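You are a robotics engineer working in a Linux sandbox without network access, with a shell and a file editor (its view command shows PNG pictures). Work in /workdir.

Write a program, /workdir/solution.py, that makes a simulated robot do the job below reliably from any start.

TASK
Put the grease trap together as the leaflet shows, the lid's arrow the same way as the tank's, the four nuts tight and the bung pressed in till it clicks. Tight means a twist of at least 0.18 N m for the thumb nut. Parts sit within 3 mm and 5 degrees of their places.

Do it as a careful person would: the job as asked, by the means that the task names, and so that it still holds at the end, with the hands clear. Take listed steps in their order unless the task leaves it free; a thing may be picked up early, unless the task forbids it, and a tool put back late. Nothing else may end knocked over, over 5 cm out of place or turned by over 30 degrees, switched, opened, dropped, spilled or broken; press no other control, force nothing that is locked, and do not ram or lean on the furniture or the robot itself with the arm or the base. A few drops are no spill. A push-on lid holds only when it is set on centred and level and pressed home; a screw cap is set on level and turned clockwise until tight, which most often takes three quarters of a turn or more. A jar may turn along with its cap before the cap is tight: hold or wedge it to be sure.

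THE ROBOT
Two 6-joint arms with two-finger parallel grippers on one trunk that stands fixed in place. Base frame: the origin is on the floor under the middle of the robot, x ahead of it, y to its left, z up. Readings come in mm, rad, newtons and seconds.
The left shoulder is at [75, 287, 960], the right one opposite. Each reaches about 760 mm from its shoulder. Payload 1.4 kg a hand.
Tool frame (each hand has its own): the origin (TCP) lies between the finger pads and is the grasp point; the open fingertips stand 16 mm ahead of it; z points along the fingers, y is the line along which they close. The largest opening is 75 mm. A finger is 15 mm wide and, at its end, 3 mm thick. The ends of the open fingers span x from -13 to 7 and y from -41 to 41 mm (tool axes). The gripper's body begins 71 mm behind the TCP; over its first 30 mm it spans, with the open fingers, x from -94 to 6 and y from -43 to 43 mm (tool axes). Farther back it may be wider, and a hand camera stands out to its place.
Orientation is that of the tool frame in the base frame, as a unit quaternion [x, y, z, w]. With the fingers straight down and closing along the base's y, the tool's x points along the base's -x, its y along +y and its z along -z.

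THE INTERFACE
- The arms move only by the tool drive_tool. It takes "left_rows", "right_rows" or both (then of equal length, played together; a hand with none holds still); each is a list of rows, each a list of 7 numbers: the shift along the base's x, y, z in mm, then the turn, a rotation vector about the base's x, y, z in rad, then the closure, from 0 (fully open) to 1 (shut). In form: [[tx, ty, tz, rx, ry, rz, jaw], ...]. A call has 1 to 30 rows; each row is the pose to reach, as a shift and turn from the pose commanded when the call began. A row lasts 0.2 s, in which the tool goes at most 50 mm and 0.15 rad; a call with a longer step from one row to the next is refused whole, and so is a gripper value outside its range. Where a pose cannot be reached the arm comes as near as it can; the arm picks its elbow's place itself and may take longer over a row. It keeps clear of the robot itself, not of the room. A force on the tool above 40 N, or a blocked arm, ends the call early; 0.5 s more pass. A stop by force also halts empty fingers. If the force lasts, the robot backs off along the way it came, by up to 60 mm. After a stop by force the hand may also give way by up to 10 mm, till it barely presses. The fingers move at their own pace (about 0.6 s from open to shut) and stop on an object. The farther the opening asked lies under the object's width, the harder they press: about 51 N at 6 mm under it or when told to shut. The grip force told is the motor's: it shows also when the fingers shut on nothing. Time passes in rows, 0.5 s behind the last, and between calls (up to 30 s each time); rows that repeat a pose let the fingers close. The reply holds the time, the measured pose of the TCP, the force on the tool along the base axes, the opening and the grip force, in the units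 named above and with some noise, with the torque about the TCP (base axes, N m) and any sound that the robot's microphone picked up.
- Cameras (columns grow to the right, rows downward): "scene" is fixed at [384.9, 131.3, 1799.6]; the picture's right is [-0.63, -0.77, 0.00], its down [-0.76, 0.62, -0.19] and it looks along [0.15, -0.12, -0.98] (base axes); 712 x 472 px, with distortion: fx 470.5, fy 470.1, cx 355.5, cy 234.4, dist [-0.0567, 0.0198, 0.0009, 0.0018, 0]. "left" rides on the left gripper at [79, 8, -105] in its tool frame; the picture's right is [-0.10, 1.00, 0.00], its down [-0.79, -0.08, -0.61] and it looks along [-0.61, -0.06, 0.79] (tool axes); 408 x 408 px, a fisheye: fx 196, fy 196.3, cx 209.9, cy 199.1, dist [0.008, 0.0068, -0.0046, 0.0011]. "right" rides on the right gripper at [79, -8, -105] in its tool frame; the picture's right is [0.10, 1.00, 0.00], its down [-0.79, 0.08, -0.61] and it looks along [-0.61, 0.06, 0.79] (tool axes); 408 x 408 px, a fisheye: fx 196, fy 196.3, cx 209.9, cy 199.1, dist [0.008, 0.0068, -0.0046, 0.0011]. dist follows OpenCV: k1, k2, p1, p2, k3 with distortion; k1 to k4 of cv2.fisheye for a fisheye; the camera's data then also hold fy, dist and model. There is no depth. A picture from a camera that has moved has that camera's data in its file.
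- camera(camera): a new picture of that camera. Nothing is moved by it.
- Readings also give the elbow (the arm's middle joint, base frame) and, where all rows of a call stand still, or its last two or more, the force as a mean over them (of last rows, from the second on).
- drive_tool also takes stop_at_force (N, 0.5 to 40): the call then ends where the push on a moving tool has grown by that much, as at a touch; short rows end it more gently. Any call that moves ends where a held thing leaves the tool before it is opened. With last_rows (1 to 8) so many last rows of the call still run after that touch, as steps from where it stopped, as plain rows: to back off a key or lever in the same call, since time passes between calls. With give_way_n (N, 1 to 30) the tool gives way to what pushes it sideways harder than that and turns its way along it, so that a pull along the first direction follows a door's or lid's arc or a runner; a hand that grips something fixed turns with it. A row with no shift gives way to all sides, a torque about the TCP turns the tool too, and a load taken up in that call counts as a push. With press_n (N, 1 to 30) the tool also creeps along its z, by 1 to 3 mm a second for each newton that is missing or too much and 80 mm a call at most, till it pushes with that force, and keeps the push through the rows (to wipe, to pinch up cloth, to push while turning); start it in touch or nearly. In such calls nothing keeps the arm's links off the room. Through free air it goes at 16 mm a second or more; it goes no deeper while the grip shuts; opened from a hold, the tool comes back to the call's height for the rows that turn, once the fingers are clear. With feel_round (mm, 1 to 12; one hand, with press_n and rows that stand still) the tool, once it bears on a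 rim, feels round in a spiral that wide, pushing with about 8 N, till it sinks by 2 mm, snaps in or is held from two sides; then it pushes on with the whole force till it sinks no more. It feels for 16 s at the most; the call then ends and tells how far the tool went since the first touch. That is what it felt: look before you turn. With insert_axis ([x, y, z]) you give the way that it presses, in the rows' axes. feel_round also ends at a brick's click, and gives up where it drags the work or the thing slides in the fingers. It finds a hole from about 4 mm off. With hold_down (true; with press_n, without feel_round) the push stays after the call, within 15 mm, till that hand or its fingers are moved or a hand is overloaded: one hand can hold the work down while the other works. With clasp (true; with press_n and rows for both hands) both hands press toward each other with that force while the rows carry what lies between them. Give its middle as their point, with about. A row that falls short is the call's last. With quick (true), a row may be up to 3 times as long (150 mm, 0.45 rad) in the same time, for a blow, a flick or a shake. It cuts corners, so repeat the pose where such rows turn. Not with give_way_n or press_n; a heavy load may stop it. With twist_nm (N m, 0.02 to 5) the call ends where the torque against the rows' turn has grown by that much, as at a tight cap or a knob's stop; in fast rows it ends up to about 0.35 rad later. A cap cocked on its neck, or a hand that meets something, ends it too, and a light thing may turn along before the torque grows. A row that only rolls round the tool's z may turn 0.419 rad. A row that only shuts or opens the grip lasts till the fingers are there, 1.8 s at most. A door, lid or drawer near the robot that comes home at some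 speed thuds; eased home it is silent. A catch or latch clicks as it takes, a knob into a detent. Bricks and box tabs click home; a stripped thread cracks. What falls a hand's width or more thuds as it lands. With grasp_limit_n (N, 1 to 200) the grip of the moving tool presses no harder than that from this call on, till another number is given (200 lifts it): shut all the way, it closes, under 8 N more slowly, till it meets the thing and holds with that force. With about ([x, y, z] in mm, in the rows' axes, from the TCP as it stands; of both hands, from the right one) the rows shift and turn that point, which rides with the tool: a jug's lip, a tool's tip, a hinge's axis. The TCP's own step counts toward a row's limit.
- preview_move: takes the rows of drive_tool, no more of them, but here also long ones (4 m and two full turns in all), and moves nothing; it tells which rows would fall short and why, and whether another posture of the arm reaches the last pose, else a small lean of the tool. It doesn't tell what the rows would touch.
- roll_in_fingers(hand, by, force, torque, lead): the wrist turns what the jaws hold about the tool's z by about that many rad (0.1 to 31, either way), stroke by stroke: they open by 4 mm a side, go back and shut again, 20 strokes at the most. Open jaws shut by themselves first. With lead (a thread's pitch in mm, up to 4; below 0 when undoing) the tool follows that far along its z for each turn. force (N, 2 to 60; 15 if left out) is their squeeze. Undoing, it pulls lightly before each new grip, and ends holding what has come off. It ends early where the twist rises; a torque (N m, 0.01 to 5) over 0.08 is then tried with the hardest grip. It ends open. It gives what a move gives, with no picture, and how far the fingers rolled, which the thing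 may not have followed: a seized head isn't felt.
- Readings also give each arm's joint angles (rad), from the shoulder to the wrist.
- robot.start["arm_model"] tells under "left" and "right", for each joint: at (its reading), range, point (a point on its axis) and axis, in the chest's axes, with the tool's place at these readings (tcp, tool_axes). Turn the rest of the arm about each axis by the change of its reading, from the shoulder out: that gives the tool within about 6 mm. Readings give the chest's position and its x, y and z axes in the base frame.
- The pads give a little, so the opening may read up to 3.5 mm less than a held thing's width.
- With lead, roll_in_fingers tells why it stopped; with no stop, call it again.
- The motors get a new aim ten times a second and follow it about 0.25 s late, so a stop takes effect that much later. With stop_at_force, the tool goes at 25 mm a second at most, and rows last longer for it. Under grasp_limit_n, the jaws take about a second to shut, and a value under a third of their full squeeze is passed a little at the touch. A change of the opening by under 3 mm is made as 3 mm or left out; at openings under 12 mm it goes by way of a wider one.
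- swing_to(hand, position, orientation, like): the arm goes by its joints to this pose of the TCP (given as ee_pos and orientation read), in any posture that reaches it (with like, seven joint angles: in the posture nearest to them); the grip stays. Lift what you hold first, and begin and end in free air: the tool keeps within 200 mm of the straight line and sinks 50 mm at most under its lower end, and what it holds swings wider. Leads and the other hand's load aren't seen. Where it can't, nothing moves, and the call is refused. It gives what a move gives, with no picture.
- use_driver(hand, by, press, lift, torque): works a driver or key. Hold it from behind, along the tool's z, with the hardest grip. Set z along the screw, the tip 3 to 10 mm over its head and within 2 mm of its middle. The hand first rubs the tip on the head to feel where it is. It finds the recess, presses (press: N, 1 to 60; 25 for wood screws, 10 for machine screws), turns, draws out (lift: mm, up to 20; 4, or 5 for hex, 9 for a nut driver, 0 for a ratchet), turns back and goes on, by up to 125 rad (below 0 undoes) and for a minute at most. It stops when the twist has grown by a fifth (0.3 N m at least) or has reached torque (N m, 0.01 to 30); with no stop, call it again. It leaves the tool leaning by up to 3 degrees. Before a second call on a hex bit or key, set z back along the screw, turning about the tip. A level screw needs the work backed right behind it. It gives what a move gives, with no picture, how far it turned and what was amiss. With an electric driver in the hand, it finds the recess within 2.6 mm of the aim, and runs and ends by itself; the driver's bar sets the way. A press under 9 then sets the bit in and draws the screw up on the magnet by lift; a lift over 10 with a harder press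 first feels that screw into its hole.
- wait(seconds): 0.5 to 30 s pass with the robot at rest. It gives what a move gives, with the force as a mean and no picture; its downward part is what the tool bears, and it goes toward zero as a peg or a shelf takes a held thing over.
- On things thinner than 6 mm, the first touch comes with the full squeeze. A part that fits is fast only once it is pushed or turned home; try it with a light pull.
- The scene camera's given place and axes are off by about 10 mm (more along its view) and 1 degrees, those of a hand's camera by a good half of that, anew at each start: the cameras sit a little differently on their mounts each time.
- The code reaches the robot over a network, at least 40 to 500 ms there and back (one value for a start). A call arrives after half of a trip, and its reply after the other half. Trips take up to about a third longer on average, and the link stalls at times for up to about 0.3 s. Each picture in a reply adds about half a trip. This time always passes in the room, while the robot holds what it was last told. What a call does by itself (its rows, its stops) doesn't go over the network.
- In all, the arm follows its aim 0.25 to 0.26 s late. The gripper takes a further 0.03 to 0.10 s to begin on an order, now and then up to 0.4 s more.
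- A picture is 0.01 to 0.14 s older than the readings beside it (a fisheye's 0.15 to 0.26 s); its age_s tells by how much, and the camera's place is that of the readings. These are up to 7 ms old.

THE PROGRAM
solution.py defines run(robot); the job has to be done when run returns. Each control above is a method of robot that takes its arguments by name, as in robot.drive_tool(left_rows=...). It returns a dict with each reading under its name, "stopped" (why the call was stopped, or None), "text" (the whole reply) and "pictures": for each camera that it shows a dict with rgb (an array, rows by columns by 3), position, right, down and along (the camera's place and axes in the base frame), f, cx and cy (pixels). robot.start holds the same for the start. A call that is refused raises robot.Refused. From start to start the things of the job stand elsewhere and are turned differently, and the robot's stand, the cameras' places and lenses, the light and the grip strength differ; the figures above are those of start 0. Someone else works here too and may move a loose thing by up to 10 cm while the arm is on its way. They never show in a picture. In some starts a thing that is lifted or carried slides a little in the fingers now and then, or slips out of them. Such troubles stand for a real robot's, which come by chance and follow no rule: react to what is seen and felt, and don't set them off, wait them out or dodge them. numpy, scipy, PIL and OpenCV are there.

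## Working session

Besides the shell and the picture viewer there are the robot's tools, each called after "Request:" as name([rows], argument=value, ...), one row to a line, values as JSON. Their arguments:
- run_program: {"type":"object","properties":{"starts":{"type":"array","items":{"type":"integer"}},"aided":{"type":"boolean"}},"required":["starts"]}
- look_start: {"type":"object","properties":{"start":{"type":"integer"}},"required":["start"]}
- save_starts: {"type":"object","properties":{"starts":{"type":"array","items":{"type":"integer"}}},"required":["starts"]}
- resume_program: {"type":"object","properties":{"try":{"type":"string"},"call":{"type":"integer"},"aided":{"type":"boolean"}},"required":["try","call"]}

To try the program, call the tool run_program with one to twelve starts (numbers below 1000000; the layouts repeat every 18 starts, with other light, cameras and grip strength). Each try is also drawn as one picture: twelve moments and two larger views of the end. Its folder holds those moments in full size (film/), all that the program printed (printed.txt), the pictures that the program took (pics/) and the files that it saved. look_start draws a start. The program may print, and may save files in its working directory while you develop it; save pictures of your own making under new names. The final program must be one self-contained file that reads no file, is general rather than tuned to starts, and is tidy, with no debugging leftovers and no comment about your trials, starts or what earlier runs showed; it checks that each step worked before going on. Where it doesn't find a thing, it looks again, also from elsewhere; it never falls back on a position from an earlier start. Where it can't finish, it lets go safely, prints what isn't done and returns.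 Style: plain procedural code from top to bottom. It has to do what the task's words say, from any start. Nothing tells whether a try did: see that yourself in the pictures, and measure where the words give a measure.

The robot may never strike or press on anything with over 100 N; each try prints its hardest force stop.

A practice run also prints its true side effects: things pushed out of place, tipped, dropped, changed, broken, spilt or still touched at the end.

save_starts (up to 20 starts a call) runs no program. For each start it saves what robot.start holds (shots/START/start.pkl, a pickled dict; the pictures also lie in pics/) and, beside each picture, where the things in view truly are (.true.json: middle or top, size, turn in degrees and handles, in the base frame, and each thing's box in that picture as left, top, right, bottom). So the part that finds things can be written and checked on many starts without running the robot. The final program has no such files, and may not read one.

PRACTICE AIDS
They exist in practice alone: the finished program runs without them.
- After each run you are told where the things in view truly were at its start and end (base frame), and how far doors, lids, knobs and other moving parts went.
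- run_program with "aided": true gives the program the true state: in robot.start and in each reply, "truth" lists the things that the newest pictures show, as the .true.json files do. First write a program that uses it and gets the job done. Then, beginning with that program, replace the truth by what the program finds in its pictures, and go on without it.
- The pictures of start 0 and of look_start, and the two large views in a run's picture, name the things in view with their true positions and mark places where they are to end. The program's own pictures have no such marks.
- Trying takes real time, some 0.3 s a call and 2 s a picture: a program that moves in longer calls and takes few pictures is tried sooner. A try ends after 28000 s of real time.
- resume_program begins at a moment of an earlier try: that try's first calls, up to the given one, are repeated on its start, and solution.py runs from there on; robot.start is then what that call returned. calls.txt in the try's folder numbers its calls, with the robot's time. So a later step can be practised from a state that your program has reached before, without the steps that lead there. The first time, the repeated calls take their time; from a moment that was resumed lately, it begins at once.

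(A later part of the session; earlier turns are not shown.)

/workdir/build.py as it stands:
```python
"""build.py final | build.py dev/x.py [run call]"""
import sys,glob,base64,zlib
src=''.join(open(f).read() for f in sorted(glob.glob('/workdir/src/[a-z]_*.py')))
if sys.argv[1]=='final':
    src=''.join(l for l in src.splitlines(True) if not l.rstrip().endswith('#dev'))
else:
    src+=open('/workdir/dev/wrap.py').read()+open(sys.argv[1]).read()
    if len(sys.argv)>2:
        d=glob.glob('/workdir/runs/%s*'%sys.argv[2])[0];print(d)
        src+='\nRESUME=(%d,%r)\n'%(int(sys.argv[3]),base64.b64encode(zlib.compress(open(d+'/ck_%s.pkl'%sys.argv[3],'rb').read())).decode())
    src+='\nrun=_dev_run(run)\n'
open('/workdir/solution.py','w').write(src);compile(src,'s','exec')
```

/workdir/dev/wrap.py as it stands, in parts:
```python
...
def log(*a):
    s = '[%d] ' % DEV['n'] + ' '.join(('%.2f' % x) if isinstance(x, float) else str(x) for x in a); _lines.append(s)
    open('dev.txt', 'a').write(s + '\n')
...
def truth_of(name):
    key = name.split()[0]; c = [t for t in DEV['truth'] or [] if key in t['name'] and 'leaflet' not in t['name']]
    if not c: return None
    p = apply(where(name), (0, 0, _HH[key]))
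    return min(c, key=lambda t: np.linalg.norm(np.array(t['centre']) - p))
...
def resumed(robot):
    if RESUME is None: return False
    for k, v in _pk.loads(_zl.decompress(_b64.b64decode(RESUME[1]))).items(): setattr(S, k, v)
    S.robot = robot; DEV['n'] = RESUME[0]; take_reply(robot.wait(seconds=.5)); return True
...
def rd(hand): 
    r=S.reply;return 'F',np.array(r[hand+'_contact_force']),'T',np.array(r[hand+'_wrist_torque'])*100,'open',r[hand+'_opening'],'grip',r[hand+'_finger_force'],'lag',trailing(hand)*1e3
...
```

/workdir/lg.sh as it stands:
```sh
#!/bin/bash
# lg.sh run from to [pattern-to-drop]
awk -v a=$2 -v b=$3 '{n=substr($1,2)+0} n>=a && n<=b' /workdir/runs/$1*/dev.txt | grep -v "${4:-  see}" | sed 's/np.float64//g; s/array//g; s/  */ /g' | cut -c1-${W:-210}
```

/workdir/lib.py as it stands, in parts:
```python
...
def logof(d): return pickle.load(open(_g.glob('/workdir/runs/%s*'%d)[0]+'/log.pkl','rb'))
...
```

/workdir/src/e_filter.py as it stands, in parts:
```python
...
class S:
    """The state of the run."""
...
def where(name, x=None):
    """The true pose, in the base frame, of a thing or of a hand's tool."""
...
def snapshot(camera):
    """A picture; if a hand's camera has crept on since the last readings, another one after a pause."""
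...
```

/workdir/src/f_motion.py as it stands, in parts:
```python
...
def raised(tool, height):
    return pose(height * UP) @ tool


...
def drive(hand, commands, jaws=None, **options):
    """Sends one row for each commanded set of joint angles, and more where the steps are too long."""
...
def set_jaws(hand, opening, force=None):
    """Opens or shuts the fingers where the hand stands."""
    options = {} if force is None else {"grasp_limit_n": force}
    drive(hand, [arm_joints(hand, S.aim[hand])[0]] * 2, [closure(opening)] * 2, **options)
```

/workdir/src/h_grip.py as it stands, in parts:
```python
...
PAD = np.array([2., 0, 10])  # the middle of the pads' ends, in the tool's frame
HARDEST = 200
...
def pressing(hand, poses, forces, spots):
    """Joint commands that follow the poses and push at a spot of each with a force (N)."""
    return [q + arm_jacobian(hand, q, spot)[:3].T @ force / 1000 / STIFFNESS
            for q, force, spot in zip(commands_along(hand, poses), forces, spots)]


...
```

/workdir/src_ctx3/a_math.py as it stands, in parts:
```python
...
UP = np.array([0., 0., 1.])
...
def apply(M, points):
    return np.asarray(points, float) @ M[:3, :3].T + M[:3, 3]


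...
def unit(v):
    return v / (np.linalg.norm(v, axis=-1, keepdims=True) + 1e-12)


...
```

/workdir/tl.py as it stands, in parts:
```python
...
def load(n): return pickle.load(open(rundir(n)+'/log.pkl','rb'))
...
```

```bash
cd /workdir && W=190 ./lg.sh "030_start1/../030_start1" 0 400 "  see\|crept" | head -5; sed -i 's#/workdir/runs/$1\*/dev.txt#$(ls -d /workdir/runs/$1 /workdir/runs/$1* 2>/dev/null | head -1)/dev.txt#' lg.sh; W=190 ./lg.sh 030_start1 0 400 "  see\|crept" | head -50
cat > dev/x1.py <<'EOF'
def main(robot):
    resumed(robot); hand='left'; name='screen'
    start=where(hand); foot=where(name)[:3,3]
    away=unit(start[:3,1]*(1,1,0)*np.sign(start[2,1]))
    N=8; push=2.3; pull=0
    def st(tag):
        now=where(hand); d=apply(now,PAD)-apply(start,PAD); snapshot('scene'); t=truth_of(name)
        log(tag,'drift %.1f rise %.1f push %.1f pull %.1f'%(d@away,d[2],push,pull),t['centre'],t['tilt'],*rd(hand)); return d@away,d[2]
    drive(hand,pressing(hand,[start]*2,[away*push*.3]*2,[foot]*2),[1,1],grasp_limit_n=N)
    drift,rise=st('shut')
    for k in range(12):
        push-=.1*drift
        tool=raised(start,rise+(8 if k else 0))
        drive(hand,pressing(hand,[tool]*2,[away*push+pull*UP]*2,[foot+rise*UP]*2))
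        before=rise; drift,rise=st('lift')
        if k and rise<before+3: pull+=1
        if S.opening[hand]<5: break
    set_jaws(hand,0,HARDEST); st('hard')
run=main
EOF
python3 build.py dev/x1.py 030_start14 17
```

```text
[0] == done finding the kit t=0 real=3
[0] far 0 445.17
[0] == done bringing the tank within reach t=0 real=3
[0] plan screen -12.33 left -22.00 [ 0. 0. 69.] 35.00 leave reach/room [184, 137] 19.10
[4] plan screen -8.03 left -14.00 [ 0. -15. 69.] 40.00 leave reach/room [142, 177] 7.20
[0] == done finding the kit t=0 real=3
[0] far 0 445.17
[0] == done bringing the tank within reach t=0 real=3
[0] plan screen -12.33 left -22.00 [ 0. 0. 69.] 35.00 leave reach/room [184, 137] 19.10
[4] plan screen -8.03 left -14.00 [ 0. -15. 69.] 40.00 leave reach/room [142, 177] 7.20
[13] truth screen [289.5 24.9 0. ] yaw 0.00 tilt 0 | belief [291. 24.5 0.6] yaw -0.7 tilt 0.7
[21] closed in [-0. 0.1 -0.6 0.2 -0. -0. ]
[21] == round screen t=34 real=25
[22] shut F [ 2.6 -0.3 -0.1] T [27. 25. -4.] open 6.20 grip 12.10 lag [ 4.1 -11.1 -6.9 3.2 -1.3 16.3]
[23] lifted F [ 2.8 -0.7 -6.1] T [40. 19. -4.] open 3.50 grip 18.90 lag [ 2.8 -60.1 -14.2 22.7 2.7 25.2]
[24] lifted F [ 5.1 -1.5 -4.8] T [45. 40. 11.] open 2.70 grip 52.00 lag [ 2.6 -59.3 -12.9 16. -1.3 23.2]
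[25] load screen (52, (0.78), (10.4), ([-0.5, 0.4, -0.3, 0.2, 0.3, 0. ])) (51, (0.79), (10.7), ([-0.5, 0.4, -1.6, 0.1, 0.3, -0. ]))
[25] truth screen [283.9 20.5 6. ] yaw 0.00 tilt 10 | belief [285.6 13.8 3.5] yaw -1.4 tilt 9.2
[25] == took screen t=42 real=31
[28] load screen (125, (0.59), (-3.7), ([-1. , 1.7, 0.4, 0.8, 0.9, -0.9])) (123, (0.63), (0.1), ([-0.2, 1.1, 15.5, 0.7, 0.3, -1. ]))
[28] SLID
[28] truth screen [-34.8 8.6 148. ] yaw -1.00 tilt 22 | belief [-35.1 -5.6 155.1] yaw -1.2 tilt 5.5
[30] load screen (124, (0.61), (6.1), ([ 0.1, -0.4, -0.3, 0.2, 0.1, -0.6])) (129, (0.62), (9.5), ([-0.3, 0.2, 6.9, 0.2, 0.4, -0.4]))
[30] SLID
[30] truth screen [-36.2 8.6 114. ] yaw 1.00 tilt 22 | belief [-36.6 -6. 127.1] yaw -0.2 tilt 5.1
[34] load screen (128, (0.67), (11.3), ([ 0. , 0.4, 0.7, 0.2, 0.4, -0.1])) (121, (0.67), (11.4), ([ 0. , 0.2, 1. , 0.2, 0.4, -0.2]))
[34] truth screen [-34.2 13.5 113. ] yaw 1.00 tilt 23 | belief [-34.8 -1.2 125.9] yaw -0.1 tilt 5.9
[42] load screen (103, (0.54), (1.4), ([-0.1, 0. , 0.4, 0.1, 0.2, -0.2])) (110, (0.63), (5.5), ([-1.1, 0.5, 12.5, -0. , -0.1, -0.2]))
[42] SLID
[42] truth screen [-30.7 15.7 94. ] yaw 1.00 tilt 29 | belief [-31.6 -0.4 114.1] yaw -0.5 tilt 2.0
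[42] in slot [ 3.5 -58.9 94.2 4.5 61. 98.1] F [-8.1 -5.8 11.7] T [ 33. -31. 13.] open 2.50 grip 51.60 lag [-18.2 54.7 26. -28.7 -19.5 -3.5]
[42] TROUBLE screen the screen does not enter its slot
[42] == trouble screen t=71 real=52
[46] load screen (111, (0.6), (2.3), ([-0.7, 0.1, -0. , 0.1, -0.1, -0.4])) (113, (0.57), (5.5), ([-0.3, -0. , -2.4, 0. , -0.1, -0.2]))
[46] truth screen [-35.6 14.9 127. ] yaw 1.00 tilt 33 | belief [-36.2 -3.1 146.2] yaw -0.3 tilt 5.5
[48] load screen (109, (0.56), (5.9), ([-0.1, -0.1, -0.2, 0.1, 0.2, -0. ])) (110, (0.57), (5.9), ([-0.4, 0.1, -0.3, 0. , -0. , -0.2]))
[48] truth screen [-37. 13.5 99. ] yaw 1.00 tilt 32 | belief [-37.9 -4.6 119. ] yaw 0.1 tilt 4.7
[50] load screen (111, (0.55), (1.8), ([-0.2, -0.4, -1.1, 0.1, 0.1, -0.1])) (112, (0.57), (6.7), ([-0.1, -0. , -1.8, 0.1, 0.1, -0.1]))
[50] truth screen [-34.3 17.8 104. ] yaw 1.00 tilt 34 | belief [-34.7 -0.3 123.5] yaw -0.2 tilt 5.9
[56] load screen (91, (0.57), (-6.5), ([-0.6, -0.6, -2.1, 0.1, -0.1, -0.2])) (94, (0.56), (3.8), ([ 0.8, -0.4, -13.3, -0. , -0. , 0.1]))
[56] truth screen [-37.6 5.7 81. ] yaw 1.00 tilt 38 | belief [-37.7 -11.6 98. ] yaw -0.7 tilt 1.0
[56] in slot [ -4.1 -72. 80.6 -2.8 48. 79.4] F [-9. -7.7 15.2] T [ 36. -16. 30.] open 2.50 grip 51.70 lag [-21.3 66.1 23.1 -89.7 -16.9 -9.8]
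[56] TROUBLE screen the screen does not enter its slot
[56] == trouble screen t=94 real=69
[56] EXC Traceback (most recent call last):
 File "solution.py", line 1824, in attempt
 step(argument)
 ~~~~^^^^^^^^^^
 File "solution.py", line 1564, in fit_plate
 raise Trouble(f"the {name} does not enter its slot")
<run_path>.Trouble: the screen does not enter its slot

During handling of the above exception, another exception occurred:

Traceback (most recent call last):
/workdir/runs/030_start14
```

Request:
resume_program(try="030_start14", call=17, aided=true)

```text
start 14: the program ran to its end; ended at 43 s after 16 calls; force stops 0; side effects: gt screen is still touched; picture: runs/031_start14/film.png
truly, at the start (base frame, mm): grease trap tank middle [472.0, 393.0, 818.0], turned -37.0 degrees; perforated screen middle [719.0, 240.0, 797.0], turned -37.0 degrees; arched baffle middle [638.0, 299.0, 798.0], turned -37.0 degrees; low weir middle [679.0, 270.0, 788.0], turned -37.0 degrees; crumb strainer middle [575.0, 171.0, 798.0], turned 53.0 degrees; outlet pipe middle [663.0, 106.0, 792.0], turned -37.0 degrees; trap lid middle [236.0, 516.0, 768.0], turned 53.0 degrees; thumb nut middle [284.0, 350.0, 761.0], turned -37.0 degrees; thumb nut middle [332.0, 314.0, 761.0], turned -37.0 degrees; thumb nut middle [380.0, 278.0, 761.0], turned -37.0 degrees; thumb nut middle [428.0, 242.0, 761.0], turned -37.0 degrees; inspection bung middle [476.0, 207.0, 765.0], turned -37.0 degrees; white parts board middle [447.0, 360.0, 754.0], turned -37.0 degrees
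truly, at the end (base frame, mm): grease trap tank middle [472.0, 393.0, 818.0], turned -37.0 degrees; perforated screen middle [716.0, 242.0, 800.0], turned -37.0 degrees; arched baffle middle [639.0, 299.0, 798.0], turned -37.0 degrees; low weir middle [679.0, 269.0, 788.0], turned -37.0 degrees; crumb strainer middle [575.0, 171.0, 798.0], turned 53.0 degrees; outlet pipe middle [663.0, 106.0, 792.0], turned -37.0 degrees; trap lid middle [236.0, 516.0, 768.0], turned 53.0 degrees; thumb nut middle [284.0, 350.0, 761.0], turned -37.0 degrees; thumb nut middle [332.0, 314.0, 761.0], turned -37.0 degrees; thumb nut middle [380.0, 278.0, 761.0], turned -37.0 degrees; thumb nut middle [428.0, 242.0, 761.0], turned -37.0 degrees; inspection bung middle [476.0, 207.0, 765.0], turned -37.0 degrees; white parts board middle [447.0, 360.0, 754.0], turned -37.0 degrees; grease trap leaflet middle [646.0, 622.0, 873.0], turned -40.0 degrees
EXC Trouble('the left arm was stopped: stopped in row 2 (left hand): the arm was blocked; the commanded pose is now the measured one')
```

```bash
cd /workdir && W=220 ./lg.sh 031 0 400 "  see\|crept" | head -60
```

```text
[20] shut drift 0.5 rise 0.8 push 2.3 pull 0.0 [721.0, 238.0, 797.0] 4 F [-6. 0.9 -0.1] T [-1. -5. 4.] open 25.10 grip 0.00 lag [ 4.3 -3.3 -4.7 1.2 -0.9 8.6]
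[22] lift drift 2.8 rise 2.0 push 2.3 pull 0.0 [720.0, 239.0, 797.0] 3 F [-2.5 2.1 -0.9] T [11. 2. -8.] open 19.90 grip 5.20 lag [ 13.3 -22.5 -1.7 -34. -17.6 25.6]
[24] lift drift -2.5 rise 3.7 push 2.0 pull 0.0 [718.0, 240.0, 797.0] 2 F [-0.7 0.8 -0.5] T [13. 11. -1.] open 15.90 grip 11.00 lag [ 6.9 -29.7 -11.2 -49.8 -20. 20.5]
[26] lift drift -3.4 rise 4.2 push 2.2 pull 1.0 [717.0, 240.0, 797.0] 3 F [ 3.4 1.2 -1.5] T [10. 21. -2.] open 15.40 grip 9.70 lag [ 14. -28.8 -15.3 -70.8 -34.9 23.8]
[28] lift drift -2.9 rise 4.6 push 2.6 pull 2.0 [717.0, 240.0, 797.0] 3 F [-3.6 2.5 -3.5] T [13. 11. 0.] open 15.40 grip 8.30 lag [ 14.1 -43. -36.1 -83. -38.3 27.1]
[30] lift drift -1.5 rise 10.2 push 2.8 pull 3.0 [718.0, 240.0, 801.0] 2 F [ 8.2 1.1 -4.6] T [25. 38. 2.] open 15.80 grip 10.50 lag [ 15.7 -49.7 -28.9 -129.8 -41.5 32.8]
[32] lift drift -1.8 rise 10.5 push 3.0 pull 3.0 [718.0, 240.0, 802.0] 3 F [-1.4 1.6 -4.4] T [16. 17. 0.] open 15.40 grip 8.80 lag [ 15.7 -58.7 -29.9 -112. -44.4 28.9]
[33] !! stops so far: 1
[33] !! stopped in row 2 (left hand): the arm was blocked; the commanded pose is now the measured one
[33] EXC Traceback (most recent call last):
 File "solution.py", line 1927, in run
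 try: main(robot)
 ~~~~^^^^^^^
 File "solution.py", line 1965, in main
 drive(hand,pressing(hand,[tool]*2,[away*push+pull*UP]*2,[foot+rise*UP]*2))
 ~~~~~^^^^^^^^^^^^^^^^^^^^^^^^^^^^^^^^^^^^^^^^^^^^^^^^^^^^^^^^^^^^^^^^^^^^^
 File "solution.py", line 842, in drive
 raise Trouble(f"the {hand} arm was stopped: {reply['stopped']}")
<run_path>.Trouble: the left arm was stopped: stopped in row 2 (left hand): the arm was blocked; the commanded pose is now the measured one

[33] end real=16
```

```bash
cd /workdir && python3 - <<'EOF'
exec(open('lib.py').read())
np.set_printoptions(precision=2,suppress=True,linewidth=200)
L=logof('031')
for c in L['calls'][-3:]:
    print(c['n'],np.array(c['k']['left_rows']));print(c['out']['text'][:900])
import glob,pickle
for d in sorted(glob.glob('runs/*/log.pkl')):
    try: L=pickle.load(open(d,'rb'))
    except Exception as e: continue
    for c in L.get('calls',[]):
        if isinstance(c,dict) and c['out'].get('stopped'): print(d,c['n'],c['out']['stopped'][:90],c['out']['left_contact_force'],c['out']['right_contact_force'])
EOF
```

```text
29 [[ 7.85 -2.81 15.75 -0.01 -0.05  0.    1.  ]
 [ 7.85 -2.81 15.75 -0.01 -0.05  0.    1.  ]]
time_s: 39.5
left_ee_pos: [718.6, 235.7, 832.0]
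left_orientation: [-0.486, 0.792, -0.094, 0.358]
left_contact_force: [8.2, 1.1, -4.6]
left_wrist_torque: [0.25, 0.38, 0.02]
left_opening: 15.8
left_finger_force: 10.5
left_joint angles: [0.108, 1.189, 0.0, 0.738, 0.496, 1.841, 1.105]
left_elbow: [323.1, 271.8, 1058.0]
right_ee_pos: [397.0, -303.4, 883.8]
right_orientation: [-0.001, 1.0, -0.004, 0.001]
right_contact_force: [0.3, -0.7, 0.6]
right_wrist_torque: [0.03, -0.01, 0.01]
right_opening: 75.0
right_finger_force: 0.1
right_joint angles: [-0.005, 0.466, 0.0, 1.632, 1.042, 1.58, -0.005]
right_elbow: [198.9, -300.8, 1195.9]
left joints allow a turn about the tool's z of: [0.349, -0.873]
chest position: [-0.1, -0.0, 959.9]
chest axes: [[1.0, 0.0, 0.0], [0.0, 1.0, -0.0001], [0.0, 0.0001, 1.0]]
31 [[-2.63 -0.12  3.37  0.    0.01 -0.    1.  ]
 [-2.63 -0.12  3.37  0.    0.01 -0.    1.  ]]
time_s: 41.0
left_ee_pos: [718.2, 235.8, 832.3]
left_orientation: [-0.485, 0.793, -0.093, 0.357]
left_contact_force: [-1.4, 1.6, -4.4]
left_wrist_torque: [0.16, 0.17, 0.0]
left_opening: 15.4
left_finger_force: 8.8
left_joint angles: [0.108, 1.192, 0.0, 0.726, 0.51, 1.843, 1.105]
left_elbow: [323.8, 272.1, 1056.9]
right_ee_pos: [397.0, -303.5, 883.8]
right_orientation: [-0.001, 1.0, -0.004, 0.001]
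right_contact_force: [-0.1, -1.1, -0.2]
right_wrist_torque: [0.03, -0.02, 0.03]
right_opening: 75.0
right_finger_force: 0.0
right_joint angles: [-0.005, 0.466, 0.0, 1.632, 1.042, 1.58, -0.005]
right_elbow: [198.9, -300.8, 1195.9]
left joints allow a turn about the tool's z of: [0.349, -0.873]
chest position: [-0.1, -0.0, 959.9]
chest axes: [[1.0, 0.0, 0.0], [0.0, 1.0, -0.0001], [0.0, 0.0001, 1.0]]
33 [[ 2.61 -0.79  3.28 -0.01 -0.02  0.    1.  ]
 [ 2.61 -0.79  3.28 -0.01 -0.02  0.    1.  ]]
time_s: 43.0
left_ee_pos: [712.5, 239.3, 829.5]
left_orientation: [-0.485, 0.797, -0.08, 0.352]
left_contact_force: [4.8, -0.4, 0.4]
left_wrist_torque: [0.18, 0.2, -0.05]
left_opening: 13.3
left_finger_force: 11.7
left_joint angles: [0.106, 1.182, 0.0, 0.747, 0.522, 1.855, 1.096]
left_elbow: [323.0, 272.1, 1059.8]
right_ee_pos: [397.0, -303.7, 883.9]
right_orientation: [-0.001, 1.0, -0.004, 0.001]
right_contact_force: [0.5, 0.3, -0.2]
right_wrist_torque: [0.03, -0.01, 0.0]
right_opening: 75.0
right_finger_force: 0.0
right_joint angles: [-0.005, 0.466, 0.0, 1.632, 1.042, 1.58, -0.007]
right_elbow: [198.9, -300.8, 1195.9]
left joints allow a turn about the tool's z of: [0.524, -0.873]
chest position: [-0.2, -0.1, 959.9]
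chest axes: [[1.0, 0.0, 0.0001], [0.0, 1.0, 0.0], [-0.0001, 0.0, 1.0]]
stops so far: 1
stopped in row 2 (left hand): the arm was blocked; the commanded pose is now the measTraceback (most recent call last):
  File "<stdin>", line 10, in <module>
AttributeError: 'list' object has no attribute 'get'
```

```bash
cd /workdir && ls && wc -l src/*.py
```

```text
ba0.py
build.py
dev
e1.py
e2.py
exp
fing.pkl
fing.py
geo.pkl
geo.py
geoF.pkl
kin.py
lay.pkl
lg.sh
lib.py
pics
runs
s1.py
s10.py
s11.py
s12.py
s13.py
s14.py
s15.py
s16.py
s17.py
s18.py
s19.py
s2.py
s20.py
s21.py
s22.py
s23.py
s24.py
s25.py
s3.py
s4.py
s5.py
s6.py
s7.py
s7b.py
s8.py
s9.py
shots
show.py
solution.py
src
src_ctx3
start0
sub.py
tl.py
v
vis0.py
   74 src/a_math.py
  103 src/b_shapes.py
  164 src/c_vision.py
  183 src/d_things.py
  213 src/e_filter.py
  216 src/f_motion.py
  200 src/g_survey.py
  322 src/h_grip.py
  389 src/i_steps.py
 1864 total
```

```bash
cd /workdir && cat src/h_grip.py
```

```text
# ---------------------------------------------------------------- taking and leaving

ALL_ROUND, BOTH_WAYS = np.arange(0, 360, 15) * DEG, (0, np.pi)
PAD = np.array([2., 0, 10])  # the middle of the pads' ends, in the tool's frame
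HARDEST = 200
# For each thing: the opening to take it, its width in the fingers, the opening to leave it, its height above the pads.
JAWS = {"strainer": (72, 57, 63, 22), "pipe": (44, 26.5, 35, 26), "lid": (34, 15, 34, 30), "bung": (36, 16, 30, 25),
        **{name: (22, 2.9, 14, 36) for name in SLOT_X}, **{nut: (42, 27, 42, 25) for nut in NUTS}}


def grip_at(point, tilt, bearing=0.):
    """The tool's pose that has the pads' ends at a point, fingers tilted toward the bearing."""
    return pose(point, tool_axes(bearing, tilt)) @ pose(-PAD)


def grip_above(height, tilt, bearing=0.):
    """The grip on an upright round thing that keeps the fingertips just above a height."""
    return grip_at((0, 0, height + 4.8 * np.cos(tilt) + 5.4 * np.sin(tilt)), tilt, bearing)


def tipped(grip, lean):
    """The grip leaned sideways, about a level line through the middle of what the pads cover."""
    point, axis = apply(grip, PAD) + 5 * UP, np.cross(grip[:3, 1], UP)
    return nudge(np.r_[point, axis * lean]) @ pose(-point) @ grip


def backed(tool, height):
    """The tool drawn up and back, in the upright plane between its fingers."""
    ahead = unit(np.cross(tool[:3, 1], UP))
    return pose(height * (UP - ahead * np.clip(ahead @ tool[:3, 2], -.5, .5))) @ tool


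def hand_room(tool, opening, scene):
    """How near the hand comes to the things of a scene; its body counts as a little larger than it is."""
    return min(distance(apply(tool, fingers_at(opening)), scene), distance(apply(tool, BODY_POINTS), scene) - 3)


def ease(hand, tool, opening, scene, rise):
    """How well the hand gets to a pose from above; negative if it hardly does."""
    reach = min(reach_margin(hand, tool), reach_margin(hand, raised(tool, rise)) + 3)
    if reach < -10:
        return reach - 100
    room = min(hand_room(M, opening, scene) for M in (tool, backed(tool, 15), backed(tool, 36), raised(tool, 30)))
    q = true_joints(hand, tool)[0]
    return (.35 * min(reach, 22) + 3 * min(reach - 6, 0) + 4 * min(room - 4, 0) + .15 * min(room, 20)
            - 2 * abs(q[4] - np.pi / 2) - abs(q[5]))


def opening_for(name, lean):
    return JAWS[name][2] if S.parent[name] == "tank" and name != "lid" else JAWS[name][0] + .6 * abs(lean) / DEG


def stop_short(name, tool, scene):
    """How far above its place a thing must be left to slide on, for the hand to keep clear of the tank."""
    heights = range(0, 40, 2) if name in ("strainer", *SLOT_X) else [0]
    return next((h for h in heights if hand_room(raised(tool, h), JAWS[name][2], scene) > 2), heights[-1])


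def leaving_ease(hand, name, tool, scene, rise):
    short = stop_short(name, tool, scene) if reach_margin(hand, tool) > -10 else 0
    return ease(hand, raised(tool, short), JAWS[name][2], scene, rise - short) - .5 * short


def choose_grip(name, styles, turns, goal, rise, leans=(0,)):
    """Picks the hand and the style of grip that suit both where the thing is and where it is to go.

    Gives the score, the hand, the lean for taking, and the tool's pose on the thing for taking and leaving."""
    scene, start, end = obstacles(name), where(name), where("tank") @ goal
    options = []
    for hand in HANDS:
        for style, cost in styles:
            grips = [pose(R=rot_z(turn)) @ style for turn in turns]
            leave = max((leaving_ease(hand, name, end @ grip, scene, rise), k) for k, grip in enumerate(grips))
            take = (-200, 0, 0)
            for lean in sorted(leans, key=abs):
                if leave[0] > -60 and take[0] < 10 - 1.4 * abs(lean) / DEG:
                    take = max(take, *[(ease(hand, start @ tipped(grip, lean), opening_for(name, lean), scene, 20)
                                        - 1.4 * abs(lean) / DEG, k, lean) for k, grip in enumerate(grips)])
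            options.append((take[0] + leave[0] - cost, hand, take[2], grips[take[1]], grips[leave[1]]))
    plan = max(options, key=lambda option: option[0])
    log("plan", name, float(plan[0]), plan[1], float(plan[2] / DEG), apply(plan[3], PAD), np.arccos(-plan[3][2, 2]) / DEG, "leave reach/room", [round(reach_margin(plan[1], raised(end @ plan[4], h))) for h in (0, rise)], round(hand_room(end @ plan[4], JAWS[name][2], scene), 1))  #dev
    return plan


def park(hand):
    bearing = .5 * SIDE[hand]
    travel(hand, pose(shoulder(hand) + rot_z(bearing) @ (250, 0, 60), tool_axes(bearing, 0)))


def use(hand):
    """Takes the other hand out of the way and lets this one get its bearings."""
    other = HANDS[hand == "left"]
    if S.working != hand and (S.working or np.linalg.norm((where(other)[:3, 3] - where("tank")[:3, 3])[:2]) < 520):
        park(other)
    S.working = hand
    if hand not in S.oriented:
        for k, spot in enumerate([(-40 * SIDE[hand], -130, 290), (40, -60, 240)]):
            spot = apply(where("tank"), spot)
            tool = pose(spot, tool_axes(heading(spot - shoulder(hand)) - .5 * k * SIDE[hand], 25 * DEG))
            travel(hand, leaned_into_reach(hand, tool), FULL_OPENING)
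            picture = snapshot(hand)
            see_kit(picture)
            for name in S.parent:
                see(picture, name, least=.62)
            see_fingers(picture)
            find(picture, "tank")
        S.oriented.append(hand)


def in_fingers(hand, name):
    return S.jaw[hand] > .99 and abs(S.opening[hand] - JAWS[name][1]) < min(3.2, .6 * JAWS[name][1])


def see_load(picture):
    """Checks that the carried thing lies in the fingers as before, and notes it if it has slid."""
    name, before = held_by(picture["camera"]), S.cov.copy()
    still = try_fit(picture, name)[0]
    if name not in SLOT_X:
        loosen(name, (2, .1, 2, .1 * DEG, 2.5 * DEG, .1 * DEG), inverse(local_pose(name)) @ pose(PAD))
    loosen(name, (0, 0, min(9, SHAPES[name]["edges"][:, 2].max() / 5), 0, 0, 0))
    slid, seen, H = try_fit(picture, name)
    log("  load", name, *[(f["count"], round(f["match"], 2), round(f["score"], 1), between(seen, f["pose"]) * (1, 1, 1, 57, 57, 57)) for f in (still, slid) if f])  #dev
    gain = slid["score"] - (still["score"] if still else 0) if slid and slid["match"] > .6 else 0
    if gain > 2 and np.linalg.norm(between(seen, slid["pose"]) * (1, 1, 1, 60, 60, 60)) > (4.5 if name in SLOT_X else 1.5):
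        log("  SLID")  #dev
        absorb(picture["camera"], name, slid, seen, H)
    else:
        S.cov = before


def watch(hand, *names):
    """Looks at the tank, which a touch may have shifted, at the named things, and at what the hand carries."""
    loosen("tank", (.4, .4, 0, 0, 0, .1 * DEG))
    found = look(hand, "tank", *names)
    name = held_by(hand)
    if name and not in_fingers(hand, name):
        raise Trouble(f"the {name} has left the fingers")
    if name:
        see_load(S.picture)
        tell(name)  #dev
    return found


def confirm(hand, name):
    """Makes sure that a thing is where it is thought to be, before the hand closes in on it."""
    picture = snapshot(hand)
    if not see(picture, "board", least=GOOD_MATCH):
        see_kit(picture)
    if name != "tank":
        see(picture, "tank", least=GOOD_MATCH)
    before = where(name)
    if name == "tank" and S.parent["lid"] == "tank" and see(picture, "lid", least=GOOD_MATCH):
        see(picture, "tank")
    elif not find(picture, name):
        seek(hand, name)
        raise Trouble(f"the {name} was not where it was thought to be")
    if np.linalg.norm(between(before, where(name)) * (1, 1, 1, 0, 0, 60 * (name not in ROUND))) > 20:
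        raise Trouble(f"the {name} has moved")


def close_in(hand, name, grip, opening, hover):
    """Brings the open fingers round a thing, to a tool pose given in its frame."""
    use(hand)
    loosen(name, (1, 1, 0, 0, 2 * DEG * (name in SLOT_X), .5 * DEG))
    travel(hand, leaned_into_reach(hand, raised(backed(where(name) @ grip, hover), 30)), opening)
    confirm(hand, name)
    move(hand, backed(where(name) @ grip, hover), 10)
    confirm(hand, name)
    settle(hand, backed(where(name) @ grip, hover), 1.5, 4)
    tell(name) if name != "tank" else 0  #dev
    move(hand, where(name) @ grip, 8)
    for _ in range(2):
        look(hand, "board", *{"tank", name})
        if (np.array(miss(hand, where(name) @ grip, PAD)) < (1.2, 1.8, .025)).all():
            break
        settle(hand, where(name) @ grip, 1, 1.5, point=PAD)
    log("closed in", between(where(name) @ grip, where(hand)) * (1, 1, 1, 57, 57, 57))  #dev
    if max(miss(hand, where(name) @ grip, PAD)) > 6:
        raise Trouble(f"the fingers do not get round the {name}")


def lift_out(hand, push):
    """Lifts the thing just gripped; a plate gripped aslant is pushed upright meanwhile, lest it bind in its rack."""
    foot, start = where(held_by(hand))[:3, 3], where(hand)
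    poses = line(start, raised(start, 24), 4)
    poses += line(poses[-1], backed(poses[-1], 12), 6)
    drive(hand, pressing(hand, poses, [push * (M[2, 3] < start[2, 3] + 26) for M in poses], [foot] * len(poses)))


def take(name, styles, turns, goal, rise, leans=(0,)):
    """Grips a thing, unless it is held already, lifts it a little and notes how it lies between the fingers."""
    if S.parent[name] in HANDS:
        return S.parent[name]
    score, hand, lean, grip, leave = choose_grip(name, styles, turns, goal, rise, leans)
    if hand not in S.oriented:
        use(hand)
        score, hand, lean, grip, leave = choose_grip(name, styles, turns, goal, rise, leans)
    if score < -100:
        raise Trouble(f"no hand reaches both the {name} and its place")
    close_in(hand, name, tipped(grip, lean), opening_for(name, lean), JAWS[name][3])
    checkpoint("round " + name)  #dev
    lies = inverse(where(hand)) @ where(name) @ tipped(grip, lean)
    squeeze = 15 if abs(lean) > 5 * DEG else HARDEST
    set_jaws(hand, 0, squeeze)
    log("shut", *rd(hand))  #dev
    if S.parent[name] == "board":
        S.source[name] = where(name)
    lies = pose(lies[:3, 3] * (1, 0, 1), rot_y(turn_vector(lies[:3, :3])[1]))
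    put(name, hand, where(hand) @ lies @ inverse(leave), np.zeros(6))
    loosen(name, (.7, .3, .7, .5 * DEG, .7 * DEG, .5 * DEG), leave @ pose(PAD))
    lift_out(hand, where(hand)[:3, 1] * (1, 1, 0) * np.sign(where(hand)[2, 1]) * 3.5 * (squeeze < HARDEST))
    log("lifted", *rd(hand))  #dev
    if squeeze < HARDEST:
        set_jaws(hand, 0, HARDEST)
    log("lifted", *rd(hand))  #dev
    if not in_fingers(hand, name):
        raise Trouble(f"the {name} is not in the fingers")
    look(hand, "board", name)
    see_load(S.picture)
    tell(name)  #dev
    checkpoint("took " + name)  #dev
    return hand


def tool_for(name, place):
    """The tool's pose that has the carried thing at a place in the tank's frame."""
    return where("tank") @ place @ inverse(local_pose(name))


def off(name, place):
    """How far a thing is from a place in the tank's frame: level, in height, and in tilt."""
    gap = between(where("tank") @ place, where(name))
    return np.hypot(gap[0], gap[1]), gap[2], np.hypot(gap[3], gap[4])


def carry(hand, name, place):
    """Carries the thing to a place in the tank's frame and makes sure that the tank is still there."""
    travel(hand, leaned_into_reach(hand, tool_for(name, place)))
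    confirm(hand, "tank")


def line_up(hand, name, place, level, angle, *names):
    """Lowers the carried thing to a place and corrects it by sight."""
    watch(hand, *names)
    guide(hand, name, [place], 7)
    for _ in range(4):
        watch(hand, *names)
        aim, point = tool_for(name, place), local_pose(name)[:3, 3]
        if (np.array(miss(hand, aim, point)) <= (1.2 * level, 3.5, 1.2 * angle)).all():
            break
        settle(hand, aim, level, 3, angle, point)


def guide(hand, name, places, step=5):
    """Leads the carried thing through places in the tank's frame."""
    poses = [where(hand)]
    for place in places:
        poses += line(poses[-1], tool_for(name, place), step)
    drive(hand, commands_along(hand, poses[1:]))


def pressing(hand, poses, forces, spots):
    """Joint commands that follow the poses and push at a spot of each with a force (N)."""
    return [q + arm_jacobian(hand, q, spot)[:3].T @ force / 1000 / STIFFNESS
            for q, force, spot in zip(commands_along(hand, poses), forces, spots)]


def jiggle(hand, name, place, spot, force, size, turn=0., rows=28):
    """Presses a spot of the carried thing down and rubs it to and fro about its place, to find a hole or a slot."""
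    tool, at = tool_for(name, place), apply(where("tank") @ place, spot)
    t = np.arange(1, rows + 1)
    fade = np.minimum(1, (rows - t) / 3)
    angle = heading(where("tank")[:3, 0]) + (RANDOM.uniform(0, 7) + .27 * t) * (name not in SLOT_X)
    shifts = np.c_[np.cos(angle), np.sin(angle), 0 * t] * (size * fade * np.sin(t * np.pi / 4))[:, None]
    poses = [pose(at + shift, rot_z(yaw)) @ pose(-at) @ tool for shift, yaw in zip(shifts, turn * fade * np.sin(.6 * t))]
    ways = unit(np.diff(shifts, axis=0, prepend=0))
    drive(hand, pressing(hand, poses, force * (.3 * ways - UP), at + shifts))


def let_go(hand, opening, rise):
    """Eases off whatever push there is, opens the fingers and draws the hand up."""
    tool = where(hand)
    drive(hand, [wanted_joints(hand, tool)] * 3, [S.jaw[hand], closure(opening), closure(opening)])
    move(hand, leaned_into_reach(hand, raised(tool, rise)), 7)


def leave_thing(hand, name, rise=35):
    """Lets go of the thing in or on the tank."""
    put(name, "tank", where(name), (.8, .8, 1.2, .7 * DEG, .7 * DEG, .7 * DEG))
    let_go(hand, JAWS[name][2], rise)


def look_down_on(hand, spot, turn=0.):
    """Takes the empty hand to a spot in the tank's frame, with its camera looking at the tank."""
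    spot = apply(where("tank"), spot)
    travel(hand, leaned_into_reach(hand, pose(spot, tool_axes(heading(spot - shoulder(hand)) + turn, 20 * DEG))))


def check_seat(hand, name, goal, level=2.5, height=4.5):
    """Makes sure that a thing that was let go sits in its place."""
    found = watch(hand, *({"lid", name} if S.parent["lid"] == "tank" else {name}))[name]
    tell(name)  #dev
    log("left", found, np.array(off(name, goal)) * (1, 1, 57))  #dev
    if found is False or (np.array(off(name, goal)) > (level, height, 4 * DEG)).any():
        raise Trouble(f"the {name} does not sit in its place")


def recover():
    """Brings the working hand into a safe state after a step went wrong."""
    hand = S.working
    name = held_by(hand)
    if name and not in_fingers(hand, name):
        last = where(name)
        put(name, "board", pose((*last[:2, 3], ground(last[:3, 3])), rot_z(heading(last[:3, 0]))))
        let_go(hand, max(JAWS[name][2], 20), 50)
        seek(hand, name)
    elif name:
        move(hand, leaned_into_reach(hand, raised(where(hand), 20)), 7)
    elif hand:
        let_go(hand, S.opening[hand] + 12 * (S.jaw[hand] > .99), 50)
```

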